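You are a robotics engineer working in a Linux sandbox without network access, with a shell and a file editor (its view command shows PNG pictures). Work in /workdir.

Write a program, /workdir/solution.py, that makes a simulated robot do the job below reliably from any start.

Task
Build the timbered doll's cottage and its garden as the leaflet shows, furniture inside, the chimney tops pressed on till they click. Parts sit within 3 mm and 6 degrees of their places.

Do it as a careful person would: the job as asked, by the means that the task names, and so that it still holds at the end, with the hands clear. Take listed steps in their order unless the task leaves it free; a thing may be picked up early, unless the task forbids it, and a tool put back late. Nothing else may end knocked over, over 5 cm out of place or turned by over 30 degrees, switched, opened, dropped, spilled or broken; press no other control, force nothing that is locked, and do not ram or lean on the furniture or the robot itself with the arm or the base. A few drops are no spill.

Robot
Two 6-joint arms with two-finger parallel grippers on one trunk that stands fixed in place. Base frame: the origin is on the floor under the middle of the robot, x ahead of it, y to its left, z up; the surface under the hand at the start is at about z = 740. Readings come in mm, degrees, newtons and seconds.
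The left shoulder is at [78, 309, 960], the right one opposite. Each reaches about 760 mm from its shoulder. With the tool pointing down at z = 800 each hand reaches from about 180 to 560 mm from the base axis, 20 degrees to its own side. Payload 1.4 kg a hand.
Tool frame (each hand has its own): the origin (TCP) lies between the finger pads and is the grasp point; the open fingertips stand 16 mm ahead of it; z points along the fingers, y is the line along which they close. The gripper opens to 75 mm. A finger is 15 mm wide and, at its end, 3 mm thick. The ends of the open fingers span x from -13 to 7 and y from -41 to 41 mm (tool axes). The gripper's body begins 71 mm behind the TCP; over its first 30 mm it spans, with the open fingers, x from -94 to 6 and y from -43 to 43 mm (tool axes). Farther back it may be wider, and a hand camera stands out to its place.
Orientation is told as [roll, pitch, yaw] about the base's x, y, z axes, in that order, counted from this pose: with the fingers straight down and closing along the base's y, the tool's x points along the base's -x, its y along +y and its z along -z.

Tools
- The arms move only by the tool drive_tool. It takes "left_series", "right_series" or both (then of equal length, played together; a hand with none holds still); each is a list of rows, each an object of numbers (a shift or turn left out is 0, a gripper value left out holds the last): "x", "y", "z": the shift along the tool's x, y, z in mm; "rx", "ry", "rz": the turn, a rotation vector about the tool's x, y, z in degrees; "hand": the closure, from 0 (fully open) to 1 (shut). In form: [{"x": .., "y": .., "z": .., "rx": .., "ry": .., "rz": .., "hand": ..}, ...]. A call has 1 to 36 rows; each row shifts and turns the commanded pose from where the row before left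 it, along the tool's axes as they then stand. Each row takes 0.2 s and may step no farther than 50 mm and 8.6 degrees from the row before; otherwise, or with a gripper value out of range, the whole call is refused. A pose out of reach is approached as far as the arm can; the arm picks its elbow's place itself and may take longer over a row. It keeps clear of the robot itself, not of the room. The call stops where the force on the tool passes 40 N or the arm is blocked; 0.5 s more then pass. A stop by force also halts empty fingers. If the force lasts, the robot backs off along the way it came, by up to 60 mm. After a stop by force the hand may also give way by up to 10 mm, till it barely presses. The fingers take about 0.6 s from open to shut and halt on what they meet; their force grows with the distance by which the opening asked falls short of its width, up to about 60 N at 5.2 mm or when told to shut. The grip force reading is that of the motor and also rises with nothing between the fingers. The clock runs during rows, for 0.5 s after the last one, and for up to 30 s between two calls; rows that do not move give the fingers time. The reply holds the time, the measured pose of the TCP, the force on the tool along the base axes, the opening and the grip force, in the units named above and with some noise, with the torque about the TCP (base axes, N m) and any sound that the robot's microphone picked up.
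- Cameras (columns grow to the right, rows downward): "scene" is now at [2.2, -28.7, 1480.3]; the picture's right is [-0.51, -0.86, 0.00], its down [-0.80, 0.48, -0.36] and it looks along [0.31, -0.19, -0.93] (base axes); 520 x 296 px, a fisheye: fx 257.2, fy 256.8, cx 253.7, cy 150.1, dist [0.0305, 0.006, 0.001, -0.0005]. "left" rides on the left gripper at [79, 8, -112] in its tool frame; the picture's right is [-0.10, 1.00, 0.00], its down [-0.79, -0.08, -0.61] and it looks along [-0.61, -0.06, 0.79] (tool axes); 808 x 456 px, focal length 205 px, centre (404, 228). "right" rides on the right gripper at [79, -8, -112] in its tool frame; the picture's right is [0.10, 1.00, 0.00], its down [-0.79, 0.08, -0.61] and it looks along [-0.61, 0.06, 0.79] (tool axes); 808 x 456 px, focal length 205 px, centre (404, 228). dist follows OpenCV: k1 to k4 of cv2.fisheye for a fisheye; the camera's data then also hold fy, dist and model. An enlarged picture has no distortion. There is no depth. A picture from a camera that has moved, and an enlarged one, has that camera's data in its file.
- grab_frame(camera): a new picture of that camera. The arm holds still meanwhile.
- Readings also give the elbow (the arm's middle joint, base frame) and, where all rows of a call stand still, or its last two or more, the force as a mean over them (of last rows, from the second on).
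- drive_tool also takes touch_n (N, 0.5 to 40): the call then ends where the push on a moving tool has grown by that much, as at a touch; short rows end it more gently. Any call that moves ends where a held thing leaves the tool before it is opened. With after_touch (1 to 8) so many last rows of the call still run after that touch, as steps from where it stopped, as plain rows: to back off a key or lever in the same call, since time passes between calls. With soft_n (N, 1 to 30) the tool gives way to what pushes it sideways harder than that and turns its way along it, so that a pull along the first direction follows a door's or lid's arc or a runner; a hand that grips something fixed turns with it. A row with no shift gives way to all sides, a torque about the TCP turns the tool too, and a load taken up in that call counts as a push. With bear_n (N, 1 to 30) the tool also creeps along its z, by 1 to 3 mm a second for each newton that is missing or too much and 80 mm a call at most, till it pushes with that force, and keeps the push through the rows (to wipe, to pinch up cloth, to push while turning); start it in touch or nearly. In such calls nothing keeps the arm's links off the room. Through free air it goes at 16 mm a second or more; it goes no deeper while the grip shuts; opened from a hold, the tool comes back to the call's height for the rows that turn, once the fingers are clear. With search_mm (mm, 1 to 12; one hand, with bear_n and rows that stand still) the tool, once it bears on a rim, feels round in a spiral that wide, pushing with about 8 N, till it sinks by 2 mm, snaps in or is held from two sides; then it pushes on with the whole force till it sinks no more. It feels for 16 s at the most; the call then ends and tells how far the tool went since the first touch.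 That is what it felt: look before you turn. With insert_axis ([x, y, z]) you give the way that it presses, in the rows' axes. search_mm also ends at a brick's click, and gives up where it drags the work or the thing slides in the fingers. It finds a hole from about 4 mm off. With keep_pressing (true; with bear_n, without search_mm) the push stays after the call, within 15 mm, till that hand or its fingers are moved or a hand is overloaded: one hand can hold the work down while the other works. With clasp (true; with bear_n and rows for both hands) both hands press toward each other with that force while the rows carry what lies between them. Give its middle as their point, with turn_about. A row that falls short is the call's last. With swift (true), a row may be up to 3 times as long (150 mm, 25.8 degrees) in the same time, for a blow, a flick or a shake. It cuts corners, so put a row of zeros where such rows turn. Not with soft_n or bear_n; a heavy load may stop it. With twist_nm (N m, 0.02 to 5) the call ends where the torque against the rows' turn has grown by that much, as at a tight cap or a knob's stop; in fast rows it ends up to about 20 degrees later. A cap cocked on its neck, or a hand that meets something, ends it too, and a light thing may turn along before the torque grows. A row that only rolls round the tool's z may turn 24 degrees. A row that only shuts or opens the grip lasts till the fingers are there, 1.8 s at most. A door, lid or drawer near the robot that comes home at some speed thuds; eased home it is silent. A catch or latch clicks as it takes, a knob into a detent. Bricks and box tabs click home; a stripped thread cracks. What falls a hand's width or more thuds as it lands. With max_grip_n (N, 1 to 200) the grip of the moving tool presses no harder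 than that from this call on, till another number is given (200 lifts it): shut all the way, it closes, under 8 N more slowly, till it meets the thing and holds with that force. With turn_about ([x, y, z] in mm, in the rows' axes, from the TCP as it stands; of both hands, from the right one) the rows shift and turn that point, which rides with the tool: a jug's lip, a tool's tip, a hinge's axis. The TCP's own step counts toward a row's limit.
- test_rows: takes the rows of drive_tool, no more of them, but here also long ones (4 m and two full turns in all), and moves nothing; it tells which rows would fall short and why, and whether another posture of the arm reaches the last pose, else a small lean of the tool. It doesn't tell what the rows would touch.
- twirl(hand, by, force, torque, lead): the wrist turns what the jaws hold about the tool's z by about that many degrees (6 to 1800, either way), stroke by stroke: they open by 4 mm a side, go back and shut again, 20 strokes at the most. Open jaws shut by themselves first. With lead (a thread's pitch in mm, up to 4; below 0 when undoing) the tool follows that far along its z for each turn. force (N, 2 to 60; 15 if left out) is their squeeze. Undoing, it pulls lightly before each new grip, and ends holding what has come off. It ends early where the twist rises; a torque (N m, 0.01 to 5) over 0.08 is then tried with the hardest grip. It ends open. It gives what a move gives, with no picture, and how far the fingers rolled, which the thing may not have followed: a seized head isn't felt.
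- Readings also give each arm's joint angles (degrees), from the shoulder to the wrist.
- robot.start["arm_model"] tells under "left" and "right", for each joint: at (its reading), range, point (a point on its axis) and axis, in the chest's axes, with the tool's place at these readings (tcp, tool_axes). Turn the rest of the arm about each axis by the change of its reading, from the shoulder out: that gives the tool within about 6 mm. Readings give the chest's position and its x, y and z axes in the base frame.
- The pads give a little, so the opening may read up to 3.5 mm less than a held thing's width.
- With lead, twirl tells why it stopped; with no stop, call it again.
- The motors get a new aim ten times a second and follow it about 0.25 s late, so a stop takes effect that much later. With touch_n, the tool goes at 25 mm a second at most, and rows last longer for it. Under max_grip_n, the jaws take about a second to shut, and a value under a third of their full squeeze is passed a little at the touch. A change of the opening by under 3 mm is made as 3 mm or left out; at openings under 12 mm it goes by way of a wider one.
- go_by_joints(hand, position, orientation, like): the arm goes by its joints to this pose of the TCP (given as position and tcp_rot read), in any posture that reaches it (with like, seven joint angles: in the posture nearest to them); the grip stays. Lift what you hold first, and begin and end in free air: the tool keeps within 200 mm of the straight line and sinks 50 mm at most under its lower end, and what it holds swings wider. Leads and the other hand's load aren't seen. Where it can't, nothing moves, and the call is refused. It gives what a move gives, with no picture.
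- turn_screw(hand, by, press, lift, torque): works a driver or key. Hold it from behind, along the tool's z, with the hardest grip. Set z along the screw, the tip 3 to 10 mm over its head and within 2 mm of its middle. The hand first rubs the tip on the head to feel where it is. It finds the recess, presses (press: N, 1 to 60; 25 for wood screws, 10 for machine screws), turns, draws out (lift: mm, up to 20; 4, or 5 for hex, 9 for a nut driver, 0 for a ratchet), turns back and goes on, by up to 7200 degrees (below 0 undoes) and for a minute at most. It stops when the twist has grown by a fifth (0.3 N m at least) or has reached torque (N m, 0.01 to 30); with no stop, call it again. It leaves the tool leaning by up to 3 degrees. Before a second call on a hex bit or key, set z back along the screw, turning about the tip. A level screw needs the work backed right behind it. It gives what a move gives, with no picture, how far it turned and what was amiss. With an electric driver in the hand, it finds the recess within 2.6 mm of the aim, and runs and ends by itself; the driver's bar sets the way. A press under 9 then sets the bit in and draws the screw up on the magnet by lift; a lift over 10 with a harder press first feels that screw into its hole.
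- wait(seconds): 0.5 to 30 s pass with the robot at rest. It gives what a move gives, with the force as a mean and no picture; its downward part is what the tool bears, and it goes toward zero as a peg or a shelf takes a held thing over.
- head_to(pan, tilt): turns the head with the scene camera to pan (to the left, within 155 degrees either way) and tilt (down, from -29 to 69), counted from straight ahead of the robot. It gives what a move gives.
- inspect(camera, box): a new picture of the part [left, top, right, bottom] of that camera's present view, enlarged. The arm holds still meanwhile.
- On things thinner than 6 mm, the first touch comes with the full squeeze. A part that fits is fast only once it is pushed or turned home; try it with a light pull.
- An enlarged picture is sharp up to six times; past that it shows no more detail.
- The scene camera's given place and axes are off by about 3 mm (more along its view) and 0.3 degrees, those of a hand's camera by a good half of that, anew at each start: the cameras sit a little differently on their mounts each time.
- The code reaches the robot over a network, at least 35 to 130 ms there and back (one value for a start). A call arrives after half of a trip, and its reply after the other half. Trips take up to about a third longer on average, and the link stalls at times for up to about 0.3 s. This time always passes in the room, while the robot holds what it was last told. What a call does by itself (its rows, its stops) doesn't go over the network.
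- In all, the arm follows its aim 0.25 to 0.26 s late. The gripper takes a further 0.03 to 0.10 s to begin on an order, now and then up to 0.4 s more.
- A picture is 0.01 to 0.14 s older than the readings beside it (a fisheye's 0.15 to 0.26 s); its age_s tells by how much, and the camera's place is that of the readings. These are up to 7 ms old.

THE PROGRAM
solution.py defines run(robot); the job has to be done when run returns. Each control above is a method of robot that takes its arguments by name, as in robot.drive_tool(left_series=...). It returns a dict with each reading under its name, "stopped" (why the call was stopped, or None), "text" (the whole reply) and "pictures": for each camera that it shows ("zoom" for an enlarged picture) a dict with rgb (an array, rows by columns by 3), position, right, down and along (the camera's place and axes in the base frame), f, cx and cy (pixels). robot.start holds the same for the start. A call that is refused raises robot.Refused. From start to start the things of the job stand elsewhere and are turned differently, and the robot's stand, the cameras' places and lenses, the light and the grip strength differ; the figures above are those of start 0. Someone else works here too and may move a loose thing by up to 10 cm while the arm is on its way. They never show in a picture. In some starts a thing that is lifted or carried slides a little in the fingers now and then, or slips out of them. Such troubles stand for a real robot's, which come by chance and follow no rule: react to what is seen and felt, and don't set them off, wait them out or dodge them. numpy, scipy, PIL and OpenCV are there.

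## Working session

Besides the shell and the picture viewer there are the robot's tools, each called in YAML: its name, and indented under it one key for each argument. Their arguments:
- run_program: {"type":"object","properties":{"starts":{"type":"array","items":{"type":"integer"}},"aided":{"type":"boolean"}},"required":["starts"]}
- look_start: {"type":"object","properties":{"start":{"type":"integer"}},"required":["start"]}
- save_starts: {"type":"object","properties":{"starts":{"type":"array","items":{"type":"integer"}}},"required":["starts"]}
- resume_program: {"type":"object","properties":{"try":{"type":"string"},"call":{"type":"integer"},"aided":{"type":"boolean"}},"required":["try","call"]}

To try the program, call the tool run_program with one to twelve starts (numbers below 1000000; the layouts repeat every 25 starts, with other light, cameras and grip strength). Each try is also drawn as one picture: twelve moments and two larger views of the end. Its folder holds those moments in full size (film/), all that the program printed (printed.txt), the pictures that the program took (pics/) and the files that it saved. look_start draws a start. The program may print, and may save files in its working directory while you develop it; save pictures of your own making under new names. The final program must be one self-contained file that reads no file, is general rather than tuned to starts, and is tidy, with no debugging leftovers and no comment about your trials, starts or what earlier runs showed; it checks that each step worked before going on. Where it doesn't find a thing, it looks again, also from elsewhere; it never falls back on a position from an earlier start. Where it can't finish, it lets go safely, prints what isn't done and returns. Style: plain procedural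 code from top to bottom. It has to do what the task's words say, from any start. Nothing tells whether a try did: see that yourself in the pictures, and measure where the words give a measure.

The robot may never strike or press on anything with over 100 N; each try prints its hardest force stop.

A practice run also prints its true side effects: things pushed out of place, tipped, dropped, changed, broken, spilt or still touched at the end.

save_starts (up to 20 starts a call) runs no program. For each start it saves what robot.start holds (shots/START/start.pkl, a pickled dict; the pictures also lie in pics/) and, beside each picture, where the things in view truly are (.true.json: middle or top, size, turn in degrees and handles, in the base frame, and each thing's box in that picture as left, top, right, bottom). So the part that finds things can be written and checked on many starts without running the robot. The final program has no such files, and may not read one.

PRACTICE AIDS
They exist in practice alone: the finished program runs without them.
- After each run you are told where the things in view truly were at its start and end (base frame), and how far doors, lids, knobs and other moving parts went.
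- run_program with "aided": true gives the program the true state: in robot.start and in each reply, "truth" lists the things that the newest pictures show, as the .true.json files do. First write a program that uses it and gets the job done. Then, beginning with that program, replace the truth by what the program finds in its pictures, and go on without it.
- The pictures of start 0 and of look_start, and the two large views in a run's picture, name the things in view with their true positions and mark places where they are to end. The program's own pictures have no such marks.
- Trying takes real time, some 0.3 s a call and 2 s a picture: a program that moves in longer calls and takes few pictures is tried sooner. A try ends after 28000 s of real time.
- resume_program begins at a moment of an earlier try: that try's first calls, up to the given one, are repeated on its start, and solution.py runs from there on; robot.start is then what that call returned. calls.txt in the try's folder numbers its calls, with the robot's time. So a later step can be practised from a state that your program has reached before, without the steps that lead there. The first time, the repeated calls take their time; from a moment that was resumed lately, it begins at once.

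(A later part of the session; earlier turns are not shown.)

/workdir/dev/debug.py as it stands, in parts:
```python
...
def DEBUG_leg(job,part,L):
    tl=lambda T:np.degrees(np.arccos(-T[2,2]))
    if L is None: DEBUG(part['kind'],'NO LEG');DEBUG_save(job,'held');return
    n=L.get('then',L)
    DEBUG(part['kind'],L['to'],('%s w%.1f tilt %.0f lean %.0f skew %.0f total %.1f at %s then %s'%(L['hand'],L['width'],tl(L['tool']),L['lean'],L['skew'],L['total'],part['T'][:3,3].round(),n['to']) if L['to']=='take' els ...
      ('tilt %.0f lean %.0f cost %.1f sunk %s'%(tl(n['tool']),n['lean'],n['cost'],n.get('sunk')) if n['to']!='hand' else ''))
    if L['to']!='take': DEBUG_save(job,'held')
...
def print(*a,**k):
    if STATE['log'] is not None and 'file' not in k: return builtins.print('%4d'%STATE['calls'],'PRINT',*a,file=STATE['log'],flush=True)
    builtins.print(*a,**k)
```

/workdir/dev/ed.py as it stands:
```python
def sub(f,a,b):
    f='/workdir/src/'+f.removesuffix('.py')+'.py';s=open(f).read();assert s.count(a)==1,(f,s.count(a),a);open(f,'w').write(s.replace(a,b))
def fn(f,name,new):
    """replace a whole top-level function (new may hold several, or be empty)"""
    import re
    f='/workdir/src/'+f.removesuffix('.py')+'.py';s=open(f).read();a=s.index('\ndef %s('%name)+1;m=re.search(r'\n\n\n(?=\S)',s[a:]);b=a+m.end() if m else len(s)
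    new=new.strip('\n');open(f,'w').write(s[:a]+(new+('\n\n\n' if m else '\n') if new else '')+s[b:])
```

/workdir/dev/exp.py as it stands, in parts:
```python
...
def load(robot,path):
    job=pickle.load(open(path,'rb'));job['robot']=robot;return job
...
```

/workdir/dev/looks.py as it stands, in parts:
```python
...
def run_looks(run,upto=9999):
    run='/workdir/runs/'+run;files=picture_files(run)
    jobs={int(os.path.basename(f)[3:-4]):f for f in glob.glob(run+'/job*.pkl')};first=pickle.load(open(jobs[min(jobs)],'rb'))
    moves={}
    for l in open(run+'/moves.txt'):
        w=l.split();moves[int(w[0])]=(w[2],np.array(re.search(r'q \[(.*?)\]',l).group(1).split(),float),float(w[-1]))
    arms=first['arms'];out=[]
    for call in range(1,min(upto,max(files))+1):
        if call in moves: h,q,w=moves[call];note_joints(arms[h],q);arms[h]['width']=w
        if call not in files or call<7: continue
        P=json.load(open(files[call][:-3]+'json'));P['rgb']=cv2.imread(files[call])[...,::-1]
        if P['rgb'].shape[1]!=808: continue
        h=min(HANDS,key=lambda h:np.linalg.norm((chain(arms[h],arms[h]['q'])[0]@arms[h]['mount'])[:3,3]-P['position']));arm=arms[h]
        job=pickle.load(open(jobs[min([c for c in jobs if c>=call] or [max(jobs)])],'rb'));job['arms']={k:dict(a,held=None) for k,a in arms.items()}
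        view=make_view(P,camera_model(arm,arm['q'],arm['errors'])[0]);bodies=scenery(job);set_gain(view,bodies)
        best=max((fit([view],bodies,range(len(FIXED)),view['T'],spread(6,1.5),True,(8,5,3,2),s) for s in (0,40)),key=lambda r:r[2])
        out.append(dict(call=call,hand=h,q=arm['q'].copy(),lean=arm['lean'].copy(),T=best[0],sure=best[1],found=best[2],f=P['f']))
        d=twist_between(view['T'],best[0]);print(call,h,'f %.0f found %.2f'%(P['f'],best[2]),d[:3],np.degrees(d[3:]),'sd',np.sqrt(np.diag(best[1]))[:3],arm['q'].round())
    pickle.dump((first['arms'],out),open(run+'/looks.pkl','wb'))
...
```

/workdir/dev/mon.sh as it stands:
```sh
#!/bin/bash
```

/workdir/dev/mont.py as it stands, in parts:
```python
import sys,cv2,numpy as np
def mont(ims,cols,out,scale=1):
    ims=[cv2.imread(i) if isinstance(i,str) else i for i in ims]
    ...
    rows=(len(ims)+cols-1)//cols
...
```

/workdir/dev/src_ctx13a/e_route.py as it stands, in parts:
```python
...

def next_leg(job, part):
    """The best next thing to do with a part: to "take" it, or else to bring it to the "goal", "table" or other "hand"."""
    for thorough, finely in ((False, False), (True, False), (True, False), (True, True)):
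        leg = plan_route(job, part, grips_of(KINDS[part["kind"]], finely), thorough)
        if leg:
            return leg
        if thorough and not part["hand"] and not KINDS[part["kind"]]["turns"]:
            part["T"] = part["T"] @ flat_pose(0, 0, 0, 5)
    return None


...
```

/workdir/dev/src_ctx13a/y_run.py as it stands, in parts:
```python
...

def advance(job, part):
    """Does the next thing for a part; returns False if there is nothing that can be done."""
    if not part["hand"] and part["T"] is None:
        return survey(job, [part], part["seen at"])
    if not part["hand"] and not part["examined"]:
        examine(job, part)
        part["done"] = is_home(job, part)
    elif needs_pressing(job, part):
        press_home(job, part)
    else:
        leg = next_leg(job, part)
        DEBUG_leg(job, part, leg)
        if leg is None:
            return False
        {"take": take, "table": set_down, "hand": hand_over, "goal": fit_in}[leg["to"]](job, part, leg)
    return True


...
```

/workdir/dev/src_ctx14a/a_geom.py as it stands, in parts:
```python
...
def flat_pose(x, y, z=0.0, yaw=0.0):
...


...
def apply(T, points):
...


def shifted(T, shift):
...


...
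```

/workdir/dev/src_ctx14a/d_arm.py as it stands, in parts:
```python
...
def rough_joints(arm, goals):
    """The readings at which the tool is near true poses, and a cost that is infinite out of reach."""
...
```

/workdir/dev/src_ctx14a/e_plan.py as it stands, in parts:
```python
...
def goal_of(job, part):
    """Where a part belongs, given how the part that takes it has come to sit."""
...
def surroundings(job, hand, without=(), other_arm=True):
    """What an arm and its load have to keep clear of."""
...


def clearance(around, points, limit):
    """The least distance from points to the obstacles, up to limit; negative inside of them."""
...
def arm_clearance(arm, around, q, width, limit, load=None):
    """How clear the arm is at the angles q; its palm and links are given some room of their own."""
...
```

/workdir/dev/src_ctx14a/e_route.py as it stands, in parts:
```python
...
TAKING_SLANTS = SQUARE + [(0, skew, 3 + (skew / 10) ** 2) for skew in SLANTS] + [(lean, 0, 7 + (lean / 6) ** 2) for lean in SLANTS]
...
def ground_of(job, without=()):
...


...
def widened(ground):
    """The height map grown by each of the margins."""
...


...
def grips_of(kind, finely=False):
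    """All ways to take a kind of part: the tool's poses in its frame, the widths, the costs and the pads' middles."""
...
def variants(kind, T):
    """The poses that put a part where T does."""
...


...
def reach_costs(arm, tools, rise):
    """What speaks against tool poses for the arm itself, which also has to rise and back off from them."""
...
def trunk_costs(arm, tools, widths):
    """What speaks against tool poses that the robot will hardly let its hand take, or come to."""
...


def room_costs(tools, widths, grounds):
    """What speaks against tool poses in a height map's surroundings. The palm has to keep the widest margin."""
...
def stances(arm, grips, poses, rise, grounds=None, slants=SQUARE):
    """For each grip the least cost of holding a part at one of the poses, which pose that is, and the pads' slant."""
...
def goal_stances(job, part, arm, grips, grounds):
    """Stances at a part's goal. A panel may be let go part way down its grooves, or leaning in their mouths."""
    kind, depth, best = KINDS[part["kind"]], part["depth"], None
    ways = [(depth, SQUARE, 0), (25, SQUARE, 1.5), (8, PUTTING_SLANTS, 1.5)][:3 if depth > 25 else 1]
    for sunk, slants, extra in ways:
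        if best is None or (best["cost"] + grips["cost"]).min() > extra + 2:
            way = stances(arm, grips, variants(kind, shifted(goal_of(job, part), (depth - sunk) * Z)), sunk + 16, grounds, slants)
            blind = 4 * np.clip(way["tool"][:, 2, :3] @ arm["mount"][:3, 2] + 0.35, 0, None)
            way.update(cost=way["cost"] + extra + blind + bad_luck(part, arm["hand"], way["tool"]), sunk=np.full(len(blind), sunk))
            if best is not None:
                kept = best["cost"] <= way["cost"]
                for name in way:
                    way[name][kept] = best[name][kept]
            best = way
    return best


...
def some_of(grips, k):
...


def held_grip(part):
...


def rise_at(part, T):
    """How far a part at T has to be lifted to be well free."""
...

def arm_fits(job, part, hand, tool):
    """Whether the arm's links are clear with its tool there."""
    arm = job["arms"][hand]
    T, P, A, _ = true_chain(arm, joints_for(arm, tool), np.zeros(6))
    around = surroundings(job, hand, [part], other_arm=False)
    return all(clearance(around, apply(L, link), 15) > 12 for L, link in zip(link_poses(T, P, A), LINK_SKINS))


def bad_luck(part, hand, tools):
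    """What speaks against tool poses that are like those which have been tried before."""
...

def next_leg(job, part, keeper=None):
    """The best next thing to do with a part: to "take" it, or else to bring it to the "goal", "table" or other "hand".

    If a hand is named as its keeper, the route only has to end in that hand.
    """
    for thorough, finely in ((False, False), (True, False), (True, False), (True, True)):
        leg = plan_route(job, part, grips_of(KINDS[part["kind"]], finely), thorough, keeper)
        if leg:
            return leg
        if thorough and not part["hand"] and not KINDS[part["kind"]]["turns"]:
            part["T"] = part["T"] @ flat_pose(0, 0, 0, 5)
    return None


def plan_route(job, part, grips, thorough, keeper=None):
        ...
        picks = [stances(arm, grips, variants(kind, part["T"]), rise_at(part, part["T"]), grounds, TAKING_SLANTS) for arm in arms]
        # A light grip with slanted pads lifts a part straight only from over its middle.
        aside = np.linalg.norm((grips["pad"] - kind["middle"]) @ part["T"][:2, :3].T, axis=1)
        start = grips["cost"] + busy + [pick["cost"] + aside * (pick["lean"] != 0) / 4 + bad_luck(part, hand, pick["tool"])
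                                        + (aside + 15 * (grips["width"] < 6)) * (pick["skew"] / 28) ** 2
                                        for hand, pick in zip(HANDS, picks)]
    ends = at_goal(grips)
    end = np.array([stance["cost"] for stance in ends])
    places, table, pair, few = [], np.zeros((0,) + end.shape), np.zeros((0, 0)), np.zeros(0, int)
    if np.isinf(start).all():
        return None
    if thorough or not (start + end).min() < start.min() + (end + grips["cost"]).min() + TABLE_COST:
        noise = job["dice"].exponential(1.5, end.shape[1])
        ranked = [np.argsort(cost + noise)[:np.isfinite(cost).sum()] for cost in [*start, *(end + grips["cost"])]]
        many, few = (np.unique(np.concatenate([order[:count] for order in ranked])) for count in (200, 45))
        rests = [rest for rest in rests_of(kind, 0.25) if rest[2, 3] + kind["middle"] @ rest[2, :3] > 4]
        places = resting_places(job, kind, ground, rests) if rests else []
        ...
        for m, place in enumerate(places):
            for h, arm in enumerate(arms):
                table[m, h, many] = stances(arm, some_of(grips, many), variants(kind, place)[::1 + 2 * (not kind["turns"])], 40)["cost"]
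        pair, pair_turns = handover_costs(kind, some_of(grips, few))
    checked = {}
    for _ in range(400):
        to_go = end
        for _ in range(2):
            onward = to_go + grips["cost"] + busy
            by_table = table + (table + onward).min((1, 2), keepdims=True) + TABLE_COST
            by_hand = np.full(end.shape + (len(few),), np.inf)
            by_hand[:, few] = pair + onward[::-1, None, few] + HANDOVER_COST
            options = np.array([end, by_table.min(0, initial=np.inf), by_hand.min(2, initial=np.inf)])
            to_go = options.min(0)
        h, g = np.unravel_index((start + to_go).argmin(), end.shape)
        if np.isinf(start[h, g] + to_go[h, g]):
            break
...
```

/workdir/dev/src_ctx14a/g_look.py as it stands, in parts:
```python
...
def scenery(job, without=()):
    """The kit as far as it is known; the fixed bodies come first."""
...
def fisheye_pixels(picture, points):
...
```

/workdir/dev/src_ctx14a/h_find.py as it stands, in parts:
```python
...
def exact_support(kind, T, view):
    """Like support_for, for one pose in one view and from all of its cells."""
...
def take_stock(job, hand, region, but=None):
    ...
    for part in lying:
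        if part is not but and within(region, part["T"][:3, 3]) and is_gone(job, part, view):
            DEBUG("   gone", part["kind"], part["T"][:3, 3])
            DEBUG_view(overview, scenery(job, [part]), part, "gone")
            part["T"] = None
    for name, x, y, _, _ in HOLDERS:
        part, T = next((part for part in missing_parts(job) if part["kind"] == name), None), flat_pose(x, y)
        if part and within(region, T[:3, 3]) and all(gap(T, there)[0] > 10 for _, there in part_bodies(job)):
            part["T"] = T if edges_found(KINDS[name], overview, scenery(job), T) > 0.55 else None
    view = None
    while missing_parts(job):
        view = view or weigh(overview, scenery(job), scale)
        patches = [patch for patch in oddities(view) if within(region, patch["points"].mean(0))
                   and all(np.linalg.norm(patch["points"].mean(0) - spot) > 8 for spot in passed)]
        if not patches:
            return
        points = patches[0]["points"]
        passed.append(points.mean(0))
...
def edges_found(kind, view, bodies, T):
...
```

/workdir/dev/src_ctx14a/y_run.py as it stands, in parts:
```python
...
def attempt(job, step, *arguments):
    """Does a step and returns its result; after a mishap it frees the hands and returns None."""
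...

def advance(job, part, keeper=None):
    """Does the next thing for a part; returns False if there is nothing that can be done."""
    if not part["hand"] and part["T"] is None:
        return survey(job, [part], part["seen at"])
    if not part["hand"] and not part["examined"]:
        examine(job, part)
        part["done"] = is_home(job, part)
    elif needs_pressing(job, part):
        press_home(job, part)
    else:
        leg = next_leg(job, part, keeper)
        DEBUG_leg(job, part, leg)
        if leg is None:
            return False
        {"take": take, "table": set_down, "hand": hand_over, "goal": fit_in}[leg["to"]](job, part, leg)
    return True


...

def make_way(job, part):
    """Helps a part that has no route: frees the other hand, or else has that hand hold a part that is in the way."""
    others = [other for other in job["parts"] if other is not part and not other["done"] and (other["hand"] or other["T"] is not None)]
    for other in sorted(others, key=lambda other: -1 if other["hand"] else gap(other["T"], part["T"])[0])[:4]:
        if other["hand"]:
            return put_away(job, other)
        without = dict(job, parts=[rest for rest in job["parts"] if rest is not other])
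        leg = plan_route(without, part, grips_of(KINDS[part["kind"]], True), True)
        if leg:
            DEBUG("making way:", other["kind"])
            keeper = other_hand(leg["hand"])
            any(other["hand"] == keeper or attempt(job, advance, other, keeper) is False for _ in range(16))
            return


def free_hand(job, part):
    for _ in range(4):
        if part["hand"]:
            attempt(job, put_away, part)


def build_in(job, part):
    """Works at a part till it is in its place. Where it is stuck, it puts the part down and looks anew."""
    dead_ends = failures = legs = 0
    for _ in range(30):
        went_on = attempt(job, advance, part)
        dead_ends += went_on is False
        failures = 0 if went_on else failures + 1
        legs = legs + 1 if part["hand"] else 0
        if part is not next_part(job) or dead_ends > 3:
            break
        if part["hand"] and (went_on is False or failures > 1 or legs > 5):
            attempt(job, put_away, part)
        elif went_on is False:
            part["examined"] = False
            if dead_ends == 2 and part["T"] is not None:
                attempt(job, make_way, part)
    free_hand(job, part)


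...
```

```bash
cd /workdir && grep -n -A22 "side wall NO LEG" runs/057_start60/log.txt | cut -c1-170; grep -n -B12 -A30 "fence table (put away)" runs/057_start49/log.txt | cut -c1-170 | head -90
```

```text
200: 294 side wall NO LEG
201- 294 SAVED held clock 551 real 763 cpu 122
202- 294 side wall table (put away)
203- 309        6572 q 1.12 shown 1.61 found 0.99 [-211.66  105.71    2.75] [0.97 0.03 0.22] -90
204- 309        -3236 q -0.85 shown 1.92 found 0.06 [-209.69  115.3    19.89] [-0.    0.5   0.86] 94
205- 309    examined side wall 2 (np.float64(21.359700732288186), np.float64(83.47062844081374))
206- 309 side wall take right w57.6 tilt 13 lean 0 skew 0 total 14.3 at [-212.  106.    3.] then hand 
207- 315    last look 0.96 [ 0.46 -0.36 -0.39] [-0.24 -0.22 -0.06]
208- 317    close_on [1.32 1.9  0.18] [ 0.2  -0.38 -0.02]
209- 318    close_on [1.99 0.55 0.28] [ 0.15 -0.34 -0.05]
210- 319    close_on [ 0.83 -0.67  0.18] [-0.17 -0.03 -0.05]
211- 320    grip 56.4 57.6 51.8
212- 321 side wall hand  
213- 321 SAVED held clock 614 real 815 cpu 129
214- 328    held 0.86 ['0.74', '0.79'] [-0.98  0.2  -0.13] [ 0.5  -0.78  1.33] sd [0.15 0.14 0.19]
215- 330    close_on [ 0.83  0.54 -0.62] [0.14 0.05 0.27]
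216- 331    grip 3.1 4.0 52.1
217- 335 side wall goal  tilt 40 lean 0 cost 1.1 sunk 58
218- 335 SAVED held clock 642 real 839 cpu 132
219- 342    held 0.90 ['0.82', '0.73'] [ 1.05  0.17 -1.72] [-0.01  0.32  0.66] sd [0.15 0.16 0.17]
220- 343    hover 0.39 -1.52
221- 345    held 0.90 ['0.85', '0.72'] [ 0.12  0.12 -0.01] [-0.   -0.   -0.02] sd [0.16 0.16 0.17]
222- 345    aligned 0.54 -1.54
810-1218    held 0.78 ['0.72', '0.67'] [ 0.24 -0.75  0.17] [-0.51 -0.38  0.12] sd [0.75 0.49 0.3 ]
811-1218    entered 1.09 -2.98
812-1219    lowered to 11.6 errors 1.15 0.46 [-1.4 -0.9  5.2]
813-1225    placed 0.63 off 1.32 angle 0.73 [ 0.42 -1.04  0.7 ]
814-1226 SAVED tree clock 2426 real 2944 cpu 495
815-1226 fence take left w4.0 tilt 0 lean 0 skew 0 total 0.8 at [-156.   55.    0.] then goal tilt 0 lean 0 cost 0.0 sunk 8
816-1233    last look 0.76 [-2.26 -1.22 -0.03] [0.32 1.2  0.45]
817-1235    close_on [-1.11  0.6   0.58] [-0.34  0.32  0.25]
818-1236    close_on [1.04 0.65 0.17] [ 0.11 -0.06  0.31]
819-1237    grip 2.8 4.0 58.1
820-1238 fence NO LEG
821-1238 SAVED held clock 2458 real 2964 cpu 501
822:1238 fence table (put away)
823-1252        927 q 0.62 shown 2.13 found 0.59 [-186.96  121.56    2.46] [-0.02  0.04  1.  ] -61
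824-1252        926 q 0.62 shown 2.13 found 0.58 [-186.96  121.61    2.5 ] [-0.02  0.04  1.  ] -61
825-1252        696 q 0.47 shown 1.88 found 0.34 [-186.74  120.29   28.77] [ 0. -0. -1.] -61
826-1252        821 q 0.56 shown 2.06 found 0.65 [-186.31  119.12   -0.17] [-0.02 -0.01  1.  ] 118
827-1252    examined fence 2 (np.float64(3.34091763570201), np.float64(3.040026191694988))
828-1252 fence take left w4.0 tilt 3 lean 0 skew 0 total 0.6 at [-187.  122.    2.] then goal tilt 0 lean 0 cost 0.0 sunk 8
829-1257    last look 0.62 [ 1.02 -2.3  -0.06] [-1.37 -0.93 -1.6 ]
830-1259    close_on [-0.24 -0.77  0.36] [-0.27  0.18 -0.05]
831-1260    grip 2.8 4.0 58.3
832-1261 fence NO LEG
833-1261 SAVED held clock 2510 real 2999 cpu 511
834:1261 fence table (put away)
835-1276        638 q 0.41 shown 2.07 found 0.31 [-209.    -84.43   28.77] [-0.  0. -1.] -170
836-1276        828 q 0.53 shown 2.11 found 0.77 [-208.61  -84.59    0.36] [ 0.02 -0.01  1.  ] 10
837-1276        828 q 0.53 shown 1.90 found 0.77 [-208.61  -84.58    0.37] [-0.02  0.01  1.  ] -170
838-1276        861 q 0.56 shown 2.11 found 0.73 [-209.33  -84.75    0.58] [-0.01 -0.01  1.  ] 10
839-1276    examined fence 2 (np.float64(1.225695975245362), np.float64(1.1431548879226132))
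840-1276 fence take left w4.0 tilt 1 lean 0 skew 0 total 0.7 at [-209.  -85.    0.] then goal tilt 0 lean 0 cost 0.0 sunk 8
841-1282    last look 0.81 [-0.92  0.21 -0.46] [ 0.86  1.66 -0.03]
842-1284    close_on [ 0.36  0.59 -0.3 ] [-0.19  0.36  0.33]
843-1285    grip 2.8 4.0 58.0
844-1286 fence goal  tilt 0 lean 0 cost 0.0 sunk 8
845-1286 SAVED held clock 2575 real 3036 cpu 520
846-1293    held 0.61 ['0.37', '0.60'] [-0.83 -0.06 -2.29] [-0.31  1.21  0.06] sd [0.35 0.2  0.29]
847-1294    hover 0.73 0.04
848-1295    hover 0.65 0.57
849-1296    hover 1.14 0.39
850-1297    hover 1.22 -0.29
851-1298    hover 1.57 0.34
852-1299    hover 1.19 0.32
853-1301    held 0.66 ['0.39', '0.53'] [-0.83  0.05  1.89] [-0.46  0.44 -0.15] sd [0.26 0.19 0.27]
854-1301    aligned 0.43 2.42
855-1302    lowered to 8 errors 1.21 0.22 [-0.7  1.8  4.4]
856-1304    held 0.59 ['0.42', '0.47'] [ 0.83  0.27 -0.81] [ 0.2  -0.08 -0.2 ] sd [0.39 0.24 0.31]
857-1304    entered 1.98 -0.69
858-1309    placed 0.76 off 2.96 angle 1.12 [ 2.44  1.24 -1.11]
859-1310 fence take right w4.0 tilt 10 lean 0 skew 0 total 0.9 at [-98.  53.  12.] then goal tilt 10 lean 0 cost 0.0 sunk 8
860-1316    last look 0.80 [-0.93 -0.6   0.01] [-0.2  -0.66 -0.37]
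861-1318    close_on [-1.56  1.14  0.02] [-0.13 -0.46 -0.01]
862-1319    close_on [-2.33  0.66 -0.91] [-0.19  0.02 -0.03]
863-1320    close_on [-0.99  1.41 -0.19] [ 0.08  0.16 -0.08]
864-1321    grip 2.8 4.0 57.6
```

```bash
cd /workdir && cat > dev/t.py <<'E'
from lib import *
for f in ('runs/057_start49/job1238.pkl','runs/057_start49/job1261.pkl','runs/057_start60/job294.pkl'):
    job=pickle.load(open(f,'rb'))
    part=next(p for p in job['parts'] if p['hand']);kind=KINDS[part['kind']];d=part['depth']
    grounds=widened(ground_of(job,[part]));arm=job['arms'][part['hand']];held=held_grip(part)
    print(f,part['kind'],held['G'][0][:3,3],held['G'][0][:3,2])
    for sunk in {d,min(d,25),8}:
        tools=variants(kind,shifted(part['goal'],(d-sunk)*Z))@held['G'][0]
        print(sunk,'  reach',reach_costs(arm,tools,sunk+16),reach_costs(arm,tools,sunk+10),'room',room_costs(tools,np.full(2,4.),grounds),'trunk',trunk_costs(arm,tools,np.full(2,4.)))
    for h,a in job['arms'].items(): print(h,a['errors'][FOOT][:3],np.degrees(a['errors'][FOOT][3:]))
E
python3 dev/t.py; cat dev/lib.py | sed -n 1,200p | grep -n "def DEBUG_look" -A12; ls runs/057_start49/ | head -80 | tr '\n' ' '
```

```text
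runs/057_start49/job1238.pkl fence [ 0.   -0.79 32.27] [ 0. -0. -1.]
8   reach [ 0. inf] [ 0. inf] room [0. 0.] trunk [0. 0.]
left [-9.78  4.05 -2.37] [ 0.03 -0.77 -0.14]
right [ 7.71 -1.7  -4.3 ] [ 0.09 -1.51 -0.15]
runs/057_start49/job1261.pkl fence [ 0.   -0.92 29.02] [ 0. -0. -1.]
8   reach [ 0. inf] [ 0. inf] room [0. 0.] trunk [0. 0.]
left [-6.8   4.93 -4.5 ] [ 0.04 -0.76 -0.18]
right [ 7.71 -1.7  -4.3 ] [ 0.09 -1.51 -0.15]
runs/057_start60/job294.pkl side wall [ 0.    4.92 35.36] [ 0.   -0.5  -0.87]
8   reach [inf inf] [0.9 inf] room [0. 0.] trunk [0. 0.]
25   reach [inf inf] [0.77  inf] room [ 0. inf] trunk [0. 0.]
58   reach [inf inf] [0.67  inf] room [ 0. inf] trunk [0. 0.]
left [ 6.93 -4.67 -3.34] [-0.22 -0.57 -0.29]
right [-10.22  -2.69   0.75] [-0.37 -0.51  0.2 ]
calls.txt dbg film film.png job1010.pkl job1046.pkl job1080.pkl job1099.pkl job1121.pkl job1142.pkl job1226.pkl job1238.pkl job1261.pkl job127.pkl job1286.pkl job1322.pkl job1343.pkl job1353.pkl job1375.pkl job143.pkl job179.pkl job201.pkl job220.pkl job253.pkl job263.pkl job287.pkl job298.pkl job321.pkl job332.pkl job355.pkl job367.pkl job409.pkl job432.pkl job46.pkl job465.pkl job475.pkl job507.pkl job525.pkl job550.pkl job568.pkl job597.pkl job624.pkl job672.pkl job699.pkl job711.pkl job739.pkl job748.pkl job788.pkl job805.pkl job825.pkl job844.pkl job884.pkl job901.pkl job929.pkl job948.pkl job983.pkl log.txt moves.txt pics printed.txt solution.py 
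```

```bash
cd /workdir && cat > dev/t.py <<'E'
from lib import *
job=pickle.load(open('runs/057_start49/job1238.pkl','rb'))
part=next(p for p in job['parts'] if p['hand']);kind=KINDS[part['kind']];d=part['depth']
grounds=widened(ground_of(job,[part]));arm=job['arms'][part['hand']];held=held_grip(part)
e=goal_stances(job,part,arm,held,grounds);print(e,arm_fits(job,part,part['hand'],e['tool'][0]),part['expected'])
print(next_leg(job,part))
E
python3 dev/t.py; sed -n 1,200p dev/lib.py | grep -n "DEBUG" | head -20; ls dev
```

```text
{'cost': array([0.]), 'T': array([[[   1. ,    0. ,    0. , -100. ],
        [   0. ,    1. ,    0. ,   52.1],
        [   0. ,    0. ,    1. ,   13.6],
        [   0. ,    0. ,    0. ,    1. ]]]), 'lean': array([0.]), 'skew': array([0.]), 'tool': array([[[   0.  ,    1.  ,    0.  , -100.  ],
        [   1.  ,    0.  ,   -0.  ,   51.31],
        [  -0.  ,    0.  ,   -1.  ,   45.87],
        [   0.  ,    0.  ,    0.  ,    1.  ]]]), 'sunk': array([8])} False 0.0
None
D.pkl
OFF.pkl
P.pkl
Pf.pkl
V5d.pkl
__pycache__
batch.py
bench.py
build.py
built_ctx11a.py
case.py
debug.py
ed.py
exp.py
explore.py
f1.py
f2.py
f3.py
f4.py
f5.py
f6.py
f7.py
f8.py
f9.py
fitmodel.py
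go.sh
kin.py
lib.py
looks.py
mini.py
mon.sh
mont.py
names.py
near.py
plot.py
pmodel.py
refit.py
show.py
src_ctx10
src_ctx11
src_ctx12a
src_ctx13a
src_ctx14a
src_ctx9
stack.py
sum.py
t.py
t2.py
world.py
x1.py
x2.py
x3.py
x3a.py
x4.py
```

```bash
cd /workdir && cat > dev/t.py <<'E'
import sys;sys.path.insert(0,'/workdir/dev')
from ed import *
sub('e_route','''    ways = [(depth, SQUARE, 0), (25, SQUARE, 1.5), (8, PUTTING_SLANTS, 1.5)][:3 if depth > 25 else 1]
''','''    ways = [(depth, SQUARE, 0), (25, SQUARE, 1.5), (8, PUTTING_SLANTS, 1.5)][:3 if depth > 25 else 1]
    headroom = 9 if arm["held"] is part else 16
''')
sub('e_route','''            way = stances(arm, grips, variants(kind, shifted(goal_of(job, part), (depth - sunk) * Z)), sunk + 16, grounds, slants)''',
'''            way = stances(arm, grips, variants(kind, shifted(goal_of(job, part), (depth - sunk) * Z)), sunk + headroom, grounds, slants)''')
sub('e_route','''    """Whether the arm's links are clear with its tool there."""''','''    """Whether the arm's links are clear with its tool there. A plan leaves some room for how the part comes to be held."""''')
sub('e_route','''    return all(clearance(around, apply(L, link), 15) > 12 for L, link''','''    return all(clearance(around, apply(L, link), 15) > (8 if arm["held"] is part else 12) for L, link''')
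E
python3 dev/t.py; cat dev/debug.py
```

```text
# executed inside lib's namespace
STATE={'calls':0,'job':None,'log':None,'t0':time.time(),'pics':True}
class Counting:
    def __init__(s,r): s.r=r;s.start=r.start;s.Refused=r.Refused
    def __getattr__(s,n):
        f=getattr(s.r,n)
        def g(*a,**k):
            STATE['calls']+=1
            if STATE['calls']>STATE.get('limit',1600): DEBUG('LIMIT');raise SystemExit
            return f(*a,**k)
        return g
def DEBUG(*a):
    if STATE['log'] is None: print(*a);return
    print('%4d'%STATE['calls'],*a,file=STATE['log'],flush=True)
def DEBUG_call(job,hand,n):
    r=job['reply'];a=job['arms'][hand]
    extra=[l for l in r['text'].split('\n') if not l.startswith(('stops so far','clock','left_','right_','chest','head','left joints','right joints'))]
    if extra or r['stopped']: DEBUG('   REPLY',hand,r['stopped'],extra)
    if STATE['log']: print(STATE['calls'],r['clock'],hand,n,tool_of(a)[:3,3],'q',a['q'],'dq',solve_joints(a,a['aim'])[0]-a['q'],'lag',twist_between(chain(a,a['q'])[0],a['aim'])[:3],'F',a['force'],'w',a['width'],file=STATE['moves'],flush=True)
def _shapes():
    d={'K'+k:v['shape'] for k,v in KINDS.items()}
    for nm,L in (('F',[f for f,_ in FIXED]),('FM',FINGER_MASKS),('FS',FINGER_SHAPES),('L',LINK_MASKS),('P',[PALM_MASK,TRUNK,TRUNK_MASK])):
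        d.update({nm+str(i):f for i,f in enumerate(L)})
    return d
_make_view=make_view
def make_view(picture,T,masks): return dict(_make_view(picture,T,masks),call=STATE['calls'])
def DEBUG_view(views,bodies,part,tag):
    if not STATE['pics'] or STATE['log'] is None: return
    views=views if isinstance(views,list) else [views];names={id(f):n for n,f in _shapes().items()}
    os.makedirs('dbg',exist_ok=True)
    pickle.dump({'views':[{k:([(names[id(f)],T) for f,T in v] if k=='masks' else v) for k,v in w.items() if k not in('image','evidence','level')} for w in views],'bodies':[(names[id(f)],T) for f,T in bodies],'kind':part['kind'],'T':part['T'],'tag':tag,'first':STATE.get('first',0)},
       open('dbg/%04d_%s_%s.pkl'%(STATE['calls'],part['kind'].replace(' ',''),tag),'wb'))
def picture_files(run):
    calls=[int(l.split()[0]) for l in open(run+'/calls.txt') if 'inspect' in l or 'grab_frame' in l]
    fs=sorted((f for f in glob.glob(run+'/pics/*.png') if not os.path.basename(f).startswith('000')),key=lambda f:int(os.path.basename(f).split('_')[0]))
    return dict(zip(calls[::-1],fs[::-1]))
def load_case(path):
    c=pickle.load(open(path,'rb'));S=_shapes();run=os.path.dirname(os.path.dirname(os.path.abspath(path)))
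    c['bodies']=[(S[n],T) for n,T in c['bodies']]
    for v in c['views']:
        v['masks']=[(S[n],T) for n,T in v.get('masks',[])]
        v['image']=cv2.GaussianBlur(cv2.imread(picture_files(run)[v['call']])[...,::-1].astype(np.float32),(0,0),.7)
    return c
def case_picture(c,T=None,scale=1,full=False):
    B=c['bodies']+[(KINDS[c['kind']]['shape'],c['T'] if T is None else T)]
    return [overlay(v,B,None if full else [len(B)-1],scale=scale) for v in c['views']]
def DEBUG_save(job,tag):
    if STATE['log'] is None or (tag!='held' and STATE['calls']==STATE.get('first')): return
    DEBUG('SAVED',tag,'clock %.0f real %.0f cpu %.0f'%(job['reply']['clock'],time.time()-STATE['t0'],time.process_time()))
    pickle.dump({k:v for k,v in job.items() if k not in('robot','ground','overview')},open('job%d.pkl'%STATE['calls'],'wb'))
    if STATE.get('stop')==tag or (STATE.get('stop')=='pots' and sum(p['done'] for p in job['parts'])>=16): raise SystemExit
def DEBUG_leg(job,part,L):
    tl=lambda T:np.degrees(np.arccos(-T[2,2]))
    if L is None: DEBUG(part['kind'],'NO LEG');DEBUG_save(job,'held');return
    n=L.get('then',L)
    DEBUG(part['kind'],L['to'],('%s w%.1f tilt %.0f lean %.0f skew %.0f total %.1f at %s then %s'%(L['hand'],L['width'],tl(L['tool']),L['lean'],L['skew'],L['total'],part['T'][:3,3].round(),n['to']) if L['to']=='take' else ''),
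      ('tilt %.0f lean %.0f cost %.1f sunk %s'%(tl(n['tool']),n['lean'],n['cost'],n.get('sunk')) if n['to']!='hand' else ''))
    if L['to']!='take': DEBUG_save(job,'held')
def dev_run(robot,resume=None,stop=None,body=None,limit=1600):
    STATE.update(limit=limit,log=open('log.txt','w'),moves=open('moves.txt','w'),stop=stop,t0=time.time());robot=Counting(robot)
    try:
        if resume and robot.start['clock']>1:
            cands=[]
            for run,call in resume:
                f=glob.glob('/workdir/runs/%s/job%d.pkl'%(run if '_' in run else run+'*',call))[0];job=pickle.load(open(f,'rb'));cands.append((abs(job['reply']['clock']-robot.start['clock']),f,call,job))
            _,f,call,job=min(cands,key=lambda c:c[0])
            for part in job['parts']: part.setdefault('tried',[]);part.setdefault('examined',False);part.setdefault('doubted',False);part.setdefault('clicked',False);part.setdefault('rounds',0)
            STATE['calls']=STATE['first']=call;job['robot']=robot;DEBUG('resumed',f)
        else:
            job=new_job(robot);get_bearings(job)
        (body or build)(job)
        builtins.print('left:',[p['kind'] for p in job['parts'] if not p['done']])
    except SystemExit: pass
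    DEBUG('END cpu %.0f real %.0f'%(time.process_time(),time.time()-STATE['t0']))

def DEBUG_trace(e):
    import traceback
    if not isinstance(e,Mishap): DEBUG('TRACE',traceback.format_exc())
def DEBUG_look(hand,view,T,sure):
    d=twist_between(view['T'],T)
    if STATE['log']: print(STATE['calls'],'LOOK',hand,'f %.0f found %.2f'%(view['f'],view['found']),d[:3],np.degrees(d[3:]),'sd',np.sqrt(np.diag(sure))[:3],file=STATE['moves'],flush=True)
import builtins
def print(*a,**k):
    if STATE['log'] is not None and 'file' not in k: return builtins.print('%4d'%STATE['calls'],'PRINT',*a,file=STATE['log'],flush=True)
    builtins.print(*a,**k)
```

```bash
cd /workdir && cat > dev/t.py <<'E'
import sys;sys.path.insert(0,'/workdir/dev')
from ed import *
s=open('/workdir/src/e_route.py').read()
a=s.index('def next_leg(');b=s.index('    places, table, pair, few = [], ')
new='''def joined(some, others):
    return {name: np.concatenate([some[name], others[name]]) for name in some}


def next_leg(job, part):
    """The best next thing to do with a part: to "take" it, or else to bring it to the "goal", "table" or other "hand"."""
    for thorough, finely in ((False, False), (True, False), (True, False), (True, True)):
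        leg = plan_route(job, part, grips_of(KINDS[part["kind"]], finely), thorough)
        if leg:
            return leg
        if thorough and not part["hand"] and not KINDS[part["kind"]]["turns"]:
            part["T"] = part["T"] @ flat_pose(0, 0, 0, 5)
    return None


def pick_costs(job, part, grips, grounds):
    """Each arm's stances for taking a loose part with the grips, and all that speaks against them."""
    kind = KINDS[part["kind"]]
    picks = [stances(job["arms"][hand], grips, variants(kind, part["T"]), rise_at(part, part["T"]), grounds, TAKING_SLANTS) for hand in HANDS]
    # A light grip with slanted pads lifts a part straight only from over its middle.
    aside = np.linalg.norm((grips["pad"] - kind["middle"]) @ part["T"][:2, :3].T, axis=1)
    return picks, grips["cost"] + [pick["cost"] + aside * (pick["lean"] != 0) / 4 + bad_luck(part, hand, pick["tool"])
                                   + (aside + 15 * (grips["width"] < 6)) * (pick["skew"] / 28) ** 2 for hand, pick in zip(HANDS, picks)]


def plan_route(job, part, grips, thorough):
    """The first leg of the cheapest route. Changes of grip are weighed if they promise much, or if asked to be thorough."""
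    kind, arms = KINDS[part["kind"]], [job["arms"][hand] for hand in HANDS]
    ground = ground_of(job, [part])
    grounds = widened(ground)
    if part["hand"]:
        h, held = HANDS.index(part["hand"]), held_grip(part)
        ends = [goal_stances(job, part, arm, held, grounds) for arm in arms]
        if ends[h]["cost"][0] < part["expected"] + 2 and arm_fits(job, part, HANDS[h], ends[h]["tool"][0]):
            return dict(some_of(ends[h], 0), to="goal")
        ends = [joined(end, goal_stances(job, part, arm, grips, grounds)) for arm, end in zip(arms, ends)]
        grips = joined(held, grips)
        start = np.full((2, len(grips["G"])), np.inf)
        start[h, 0] = 0
    else:
        picks, start = pick_costs(job, part, grips, grounds)
        ends = [goal_stances(job, part, arm, grips, grounds) for arm in arms]
    end = np.array([stance["cost"] for stance in ends])
'''
s=s[:a]+new+s[b:]
s=s.replace('onward = to_go + grips["cost"] + busy','onward = to_go + grips["cost"]')
open('/workdir/src/e_route.py','w').write(s)
s=open('/workdir/src/y_run.py').read()
a=s.index('def make_way(');b=s.index('def free_hand(')
s=s[:a]+s[b:]
s=s.replace('def advance(job, part, keeper=None):','def advance(job, part):').replace('next_leg(job, part, keeper)','next_leg(job, part)')
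s=s.replace('''            if dead_ends == 2 and part["T"] is not None:
                attempt(job, make_way, part)
''','')
open('/workdir/src/y_run.py','w').write(s)
sub('h_find','''            part["T"] = T if edges_found(KINDS[name], overview, scenery(job), T) > 0.55 else None
''','''            showing = edges_found(KINDS[name], overview, scenery(job), T) > 0.55
            part["T"] = T if showing and (not part["tried"] or exact_support(KINDS[name], T, view)[0] > 0) else None
''')
E
python3 dev/t.py; cat > dev/t.py <<'E'
from lib import *
for f in ('runs/057_start49/job1238.pkl','runs/057_start49/job1261.pkl','runs/057_start60/job294.pkl','runs/057_start52/job509.pkl'):
    job=pickle.load(open(f,'rb'))
    part=next(p for p in job['parts'] if p['hand'])
    DEBUG_leg(job,part,next_leg(job,part))
job=pickle.load(open('runs/052_start37/job107.pkl','rb'))
print(job['parts'][0]['T'],job['kit'][:3,3])
for p in job['parts']: print(p['kind'],p['T'][:3,3].round(),end='; ')
E
python3 dev/t.py; ls runs/052_start37/pics | head -3; ls runs/052_start37/film
```

```text
fence goal  tilt 0 lean 0 cost 0.0 sunk 8
fence goal  tilt 0 lean 0 cost 0.0 sunk 8
side wall goal  tilt 30 lean 0 cost 0.7 sunk 58
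window goal  tilt 50 lean 0 cost 3.7 sunk 58
[[ -0.     0.44   0.9   78.71]
 [  0.     0.9   -0.44 297.27]
 [ -1.     0.    -0.    -0.03]
 [  0.     0.     0.     1.  ]] [595.43  22.63 752.55]
stair [ 79. 297.  -0.]; fireplace [-102.  320.   -1.]; long wall [ 34. 232.   0.]; side wall [-70. 200.   0.]; side wall [-18. 200.   0.]; door [-18. 320.   0.]; window [-70. 320.   0.]; window [-122.  182.    0.]; loft [-203.  235.   -0.]; cot [-182. -263.    1.]; gable [-126. -215.    0.]; gable [ -74. -215.    0.]; roof [   2. -357.    0.]; chimney [-148. -404.  -10.]; pot [-190.  -34.    6.]; pot [-233. -172.    6.]; barrel [-168. -115.   -0.]; tree [-219.   58.   19.]; fence [-156.   55.    0.]; fence [-156.  -55.    0.]; 000_left.json
000_left.png
000_right.json
00_0s.png
01_48s.png
02_100s.png
03_165s.png
04_273s.png
05_422s.png
06_603s.png
07_793s.png
08_979s.png
09_1205s.png
10_1481s.png
11_1812s.png
```

View /workdir/runs/052_start37/film/01_48s.png

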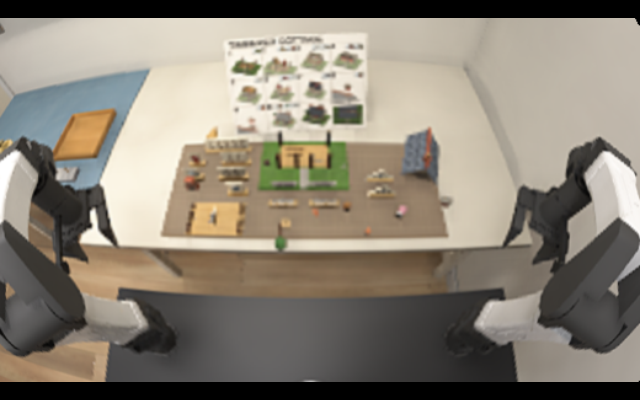

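```bash
cd /workdir && ls shots | head -30; cat shots/12/pics/*scene*.true.json 2>/dev/null | head -60; ls shots/12 shots/12/pics
```

```text
0
1
10
11
12
13
14
15
16
17
18
19
2
3
4
5
6
7
8
9
{"time_s": 0.0, "things": [{"name": "long wall panel", "centre": [628.0, 252.0, 778.0], "size": [134.0, 4.0, 58.0], "yaw": -90.0, "tilt": 0, "foot_top_z": [749.0, 806.0], "box": [241, 128, 264, 143]}, {"name": "red door panel", "centre": [576.0, 340.0, 778.0], "size": [34.0, 4.0, 58.0], "yaw": -90.0, "tilt": 0, "foot_top_z": [749.0, 806.0]}, {"name": "side wall panel", "centre": [524.0, 220.0, 778.0], "size": [74.0, 4.0, 58.0], "yaw": -90.0, "tilt": 0, "foot_top_z": [749.0, 806.0], "box": [235, 150, 255, 164]}, {"name": "window panel", "centre": [524.0, 340.0, 778.0], "size": [44.0, 4.0, 58.0], "yaw": -90.0, "tilt": 0, "foot_top_z": [749.0, 806.0]}, {"name": "side wall panel", "centre": [576.0, 220.0, 778.0], "size": [74.0, 4.0, 58.0], "yaw": -90.0, "tilt": 0, "foot_top_z": [749.0, 806.0], "box": [247, 141, 260, 153]}, {"name": "window panel", "centre": [472.0, 202.0, 778.0], "size": [44.0, 4.0, 58.0], "yaw": -90.0, "tilt": 0, "foot_top_z": [749.0, 806.0], "box": [239, 165, 251, 176]}, {"name": "brick fireplace", "centre": [493.0, 340.0, 772.0], "size": [16.0, 36.0, 46.0], "yaw": 177.0, "tilt": 0, "foot_top_z": [749.0, 795.0], "box": [207, 155, 216, 164]}, {"name": "stair flight", "centre": [695.0, 306.0, 749.0], "size": [42.0, 18.0, 49.0], "yaw": -116.0, "tilt": 90, "foot_top_z": [740.0, 758.0]}, {"name": "loft floor", "centre": [392.0, 255.0, 763.0], "size": [156.0, 96.0, 29.0], "yaw": -90.0, "tilt": 0, "foot_top_z": [749.0, 778.0], "box": [195, 172, 249, 209]}, {"name": "gable panel", "centre": [468.0, -195.0, 774.0], "size": [82.0, 4.0, 48.0], "yaw": -90.0, "tilt": 0, "foot_top_z":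 [749.0, 798.0], "box": [346, 200, 370, 211]}, {"name": "gable panel", "centre": [520.0, -195.0, 774.0], "size": [82.0, 4.0, 48.0], "yaw": -90.0, "tilt": 0, "foot_top_z": [749.0, 798.0], "box": [348, 186, 370, 198]}, {"name": "attic cot", "centre": [413.0, -243.0, 757.0], "size": [36.0, 20.0, 17.0], "yaw": -37.0, "tilt": 0, "foot_top_z": [749.0, 766.0], "box": [363, 218, 375, 231]}, {"name": "slate roof", "centre": [598.0, -339.0, 787.0], "size": [164.0, 114.0, 78.0], "yaw": 163.0, "tilt": 5, "foot_top_z": [740.0, 835.0], "box": [375, 160, 413, 212]}, {"name": "chimney stack", "centre": [446.0, -383.0, 755.0], "size": [34.0, 22.0, 31.0], "yaw": -102.0, "tilt": 0, "foot_top_z": [740.0, 771.0], "box": [402, 218, 413, 231]}, {"name": "picket fence", "centre": [438.0, 75.0, 763.0], "size": [62.0, 4.0, 29.0], "yaw": -90.0, "tilt": 0, "foot_top_z": [749.0, 778.0], "box": [269, 187, 287, 196]}, {"name": "picket fence", "centre": [438.0, -35.0, 763.0], "size": [62.0, 4.0, 29.0], "yaw": -90.0, "tilt": 0, "foot_top_z": [749.0, 778.0], "box": [301, 196, 321, 205]}]}shots/12:
pics
start.pkl

shots/12/pics:
000_left.json
000_left.png
000_left.true.json
000_right.json
000_right.png
000_right.true.json
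000_scene.json
000_scene.png
000_scene.true.json
```

```bash
cd /workdir && cat > dev/t.py <<'E'
from lib import *
job=pickle.load(open('runs/052_start37/job107.pkl','rb'))
part=job['parts'][0];arm=job['arms']['left'];kind=KINDS['stair']
dice=np.random.default_rng(0)
R=Rotation.from_quat(dice.normal(size=(60000,4))).as_matrix();R=R[R[:,2,2]<0]
ground=ground_of(job,[part]);grounds=widened(ground)
around=surroundings(job,'left',[part],other_arm=False)
for name,tip in (('top mid',(97,296,9)),('top B',(88,308,9)),('side hyp',(97,278,0)),('side hyp high',(97,278,5)),('far side',(115,310,0)),('foot side',(74,300,4)),('free 1',(97,350,9)),('free2',(97,400,9)),('free3',(97,440,9)),('free4',(60,440,9))):
    T=np.tile(np.eye(4),(len(R),1,1));T[:,:3,:3]=R;T[:,:3,3]=np.array(tip)-16*R[:,:,2]
    q,c=rough_joints(arm,T);k=np.flatnonzero(np.isfinite(c))
    rc=room_costs(T[k],np.zeros(len(k)),grounds);k2=k[np.isfinite(rc)]
    res=[(arm_clearance(arm,around,q[i],0,20),i) for i in k2[:300]]
    res.sort(reverse=True)
    print(name,'reach',len(k),'min tilt %.0f'%np.degrees(np.arccos(-R[k,2,2].min())),'room',len(k2))
    for r,i in res[:3]: print('    clear %.1f tilt %.0f z'%(r,np.degrees(np.arccos(-R[i,2,2]))),R[i,:,2],'x',R[i,:,0],'q',q[i].round(),'c %.1f'%c[i])
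E
python3 dev/t.py
```

```text
top mid reach 4425 min tilt 24 room 201
    clear 10.3 tilt 44 z [ 0.64 -0.27 -0.72] x [-0.4  -0.92 -0.01] q [-11.  70.  60.  12.  68.  64.] c 0.0
    clear 10.3 tilt 44 z [ 0.59 -0.37 -0.72] x [-0.54 -0.84 -0.01] q [-12.  76.  45.  24.  62.  55.] c 0.8
    clear 10.2 tilt 45 z [ 0.6  -0.37 -0.71] x [-0.52 -0.86  0.01] q [-12.  75.  48.  21.  62.  57.] c 0.6
top B reach 4655 min tilt 22 room 249
    clear 10.6 tilt 33 z [ 0.52 -0.16 -0.84] x [-0.37 -0.93 -0.05] q [-10.  72.  47.  31.  77.  62.] c 0.7
    clear 10.4 tilt 44 z [ 0.59 -0.37 -0.72] x [-0.54 -0.84 -0.01] q [-14.  74.  49.  22.  61.  54.] c 0.4
    clear 10.3 tilt 45 z [ 0.6  -0.37 -0.71] x [-0.52 -0.86  0.01] q [-14.  74.  52.  20.  61.  56.] c 0.3
side hyp reach 4388 min tilt 24 room 13
    clear 1.3 tilt 44 z [ 0.59 -0.37 -0.72] x [-0.54 -0.84 -0.01] q [-10.  76.  49.  20.  63.  57.] c 0.5
    clear 1.2 tilt 45 z [ 0.6  -0.37 -0.71] x [-0.52 -0.86  0.01] q [-10.  75.  51.  18.  63.  59.] c 0.3
    clear 0.9 tilt 52 z [ 0.61 -0.5  -0.62] x [-0.63 -0.77  0.01] q [-12.  80.  45.  17.  53.  53.] c 0.8
side hyp high reach 4403 min tilt 24 room 28
    clear 5.9 tilt 52 z [ 0.61 -0.5  -0.62] x [-0.63 -0.77  0.01] q [-12.  79.  46.  17.  53.  53.] c 0.8
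    clear 5.8 tilt 49 z [ 0.6  -0.45 -0.66] x [-0.56 -0.83  0.05] q [-12.  77.  49.  17.  57.  58.] c 0.5
    clear 5.8 tilt 50 z [ 0.62 -0.45 -0.64] x [-0.56 -0.83  0.05] q [-12.  76.  52.  13.  56.  59.] c 0.2
far side reach 3878 min tilt 29 room 52
    clear 1.3 tilt 36 z [ 0.58 -0.1  -0.81] x [-0.2  -0.98 -0.02] q [-9. 75. 45. 25. 80. 73.] c 0.8
    clear 1.0 tilt 36 z [ 0.58 -0.09 -0.81] x [-0.24 -0.97 -0.06] q [-9. 75. 45. 26. 81. 71.] c 0.9
    clear 1.0 tilt 44 z [ 0.64 -0.27 -0.72] x [-0.4  -0.92 -0.01] q [-12.  77.  46.  19.  68.  64.] c 0.8
foot side reach 4964 min tilt 20 room 103
    clear 1.8 tilt 28 z [ 0.45 -0.15 -0.88] x [-0.13 -0.99  0.1 ] q [-9. 69. 53. 32. 78. 78.] c 0.2
    clear 1.6 tilt 31 z [ 0.44 -0.27 -0.85] x [-0.2  -0.96  0.2 ] q [-11.  74.  46.  36.  71.  75.] c 0.7
    clear 1.4 tilt 28 z [ 0.46 -0.1  -0.88] x [-0.24 -0.97 -0.02] q [-8. 69. 53. 31. 82. 71.] c 0.2
free 1 reach 4341 min tilt 26 room 467
    clear 10.7 tilt 28 z [ 0.47  0.   -0.88] x [ 0.14 -0.99  0.07] q [-11.  73.  46.  35.  86.  90.] c 0.8
    clear 10.6 tilt 31 z [ 0.49  0.14 -0.86] x [ 0.4  -0.91  0.09] q [ -9.  65.  62.  22.  94. 106.] c 0.4
    clear 10.6 tilt 29 z [ 0.47  0.07 -0.88] x [ 0.33 -0.94  0.1 ] q [-10.  68.  55.  28.  90. 102.] c 0.2
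free2 reach 4111 min tilt 27 room 626
    clear 10.4 tilt 38 z [ 0.61  0.13 -0.79] x [ 0.22 -0.98  0.01] q [-15.  65.  66.  11.  89.  90.] c 0.0
    clear 10.4 tilt 33 z [ 0.53 -0.1  -0.84] x [ 0.11  0.99 -0.05] q [ -10.   67.   58.   24.   80. -101.] c 0.1
    clear 10.4 tilt 31 z [ 0.49  0.14 -0.86] x [ 0.4  -0.91  0.09] q [-14.  68.  56.  25.  92. 102.] c 0.2
free3 reach 3857 min tilt 29 room 814
    clear 10.4 tilt 32 z [ 0.52  0.09 -0.85] x [-0.11  0.99  0.04] q [-10.  71.  51.  26.  91. -93.] c 0.3
    clear 10.3 tilt 33 z [ 0.53 -0.1  -0.84] x [ 0.11  0.99 -0.05] q [ -14.   70.   52.   28.   78. -105.] c 0.6
    clear 10.2 tilt 38 z [ 0.61  0.13 -0.79] x [ 0.22 -0.98  0.01] q [-19.  68.  60.  14.  87.  86.] c 0.0
free4 reach 4836 min tilt 21 room 1135
    clear 11.5 tilt 22 z [ 0.34  0.16 -0.93] x [ 0.39 -0.92 -0.02] q [-18.  70.  48.  40.  94.  95.] c 0.6
    clear 11.4 tilt 23 z [ 0.38  0.08 -0.92] x [-0.13  0.99  0.04] q [-10.  69.  51.  37.  92. -93.] c 0.3
    clear 11.3 tilt 27 z [ 0.46  0.01 -0.89] x [ 0.05 -1.    0.01] q [-21.  71.  47.  36.  82.  74.] c 0.6
```

```bash
cd /workdir && cat > dev/t.py <<'E'
from lib import *
import json
ims=[]
for run in sorted(glob.glob('runs/057_*'))+sorted(glob.glob('runs/052_*')):
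    fs=sorted(glob.glob(run+'/pics/00[1-3]_scene.png'))
    job=pickle.load(open(sorted(glob.glob(run+'/job*.pkl'),key=lambda f:int(f.split('job')[1][:-4]))[0],'rb'))
    J=json.load(open(fs[0][:-4]+'.json'));J['rgb']=cv2.imread(fs[0])
    if not ims: print(J.keys())
    # plane leaning 30 deg with foot at x=110
    s,y=np.meshgrid(np.arange(330,-60,-2.),np.arange(340,-340,-2.),indexing='ij')
    P=np.stack([110+np.where(s>0,s*0.5,s),y,-9+np.maximum(s,0)*0.866],-1)
    im=cv2.remap(J['rgb'],fisheye_pixels(J,apply(job['kit'],P.reshape(-1,3))).reshape(s.shape+(2,)).astype(np.float32),None,cv2.INTER_LINEAR)
    for yy in (-290,-210,210,290): im[:,int((340-yy)/2)]=(0,0,255)
    cv2.putText(im,run.split('start')[1],(2,14),0,.5,(255,0,0),1)
    ims.append(im)
cv2.imwrite('v/a.png',np.vstack([np.hstack(ims[i:i+4]) for i in range(0,24,4)]))
E
python3 dev/t.py
```

```text
Traceback (most recent call last):
  File "/workdir/dev/t.py", line 7, in <module>
    J=json.load(open(fs[0][:-4]+'.json'));J['rgb']=cv2.imread(fs[0])
                     ~~^^^
IndexError: list index out of range
```

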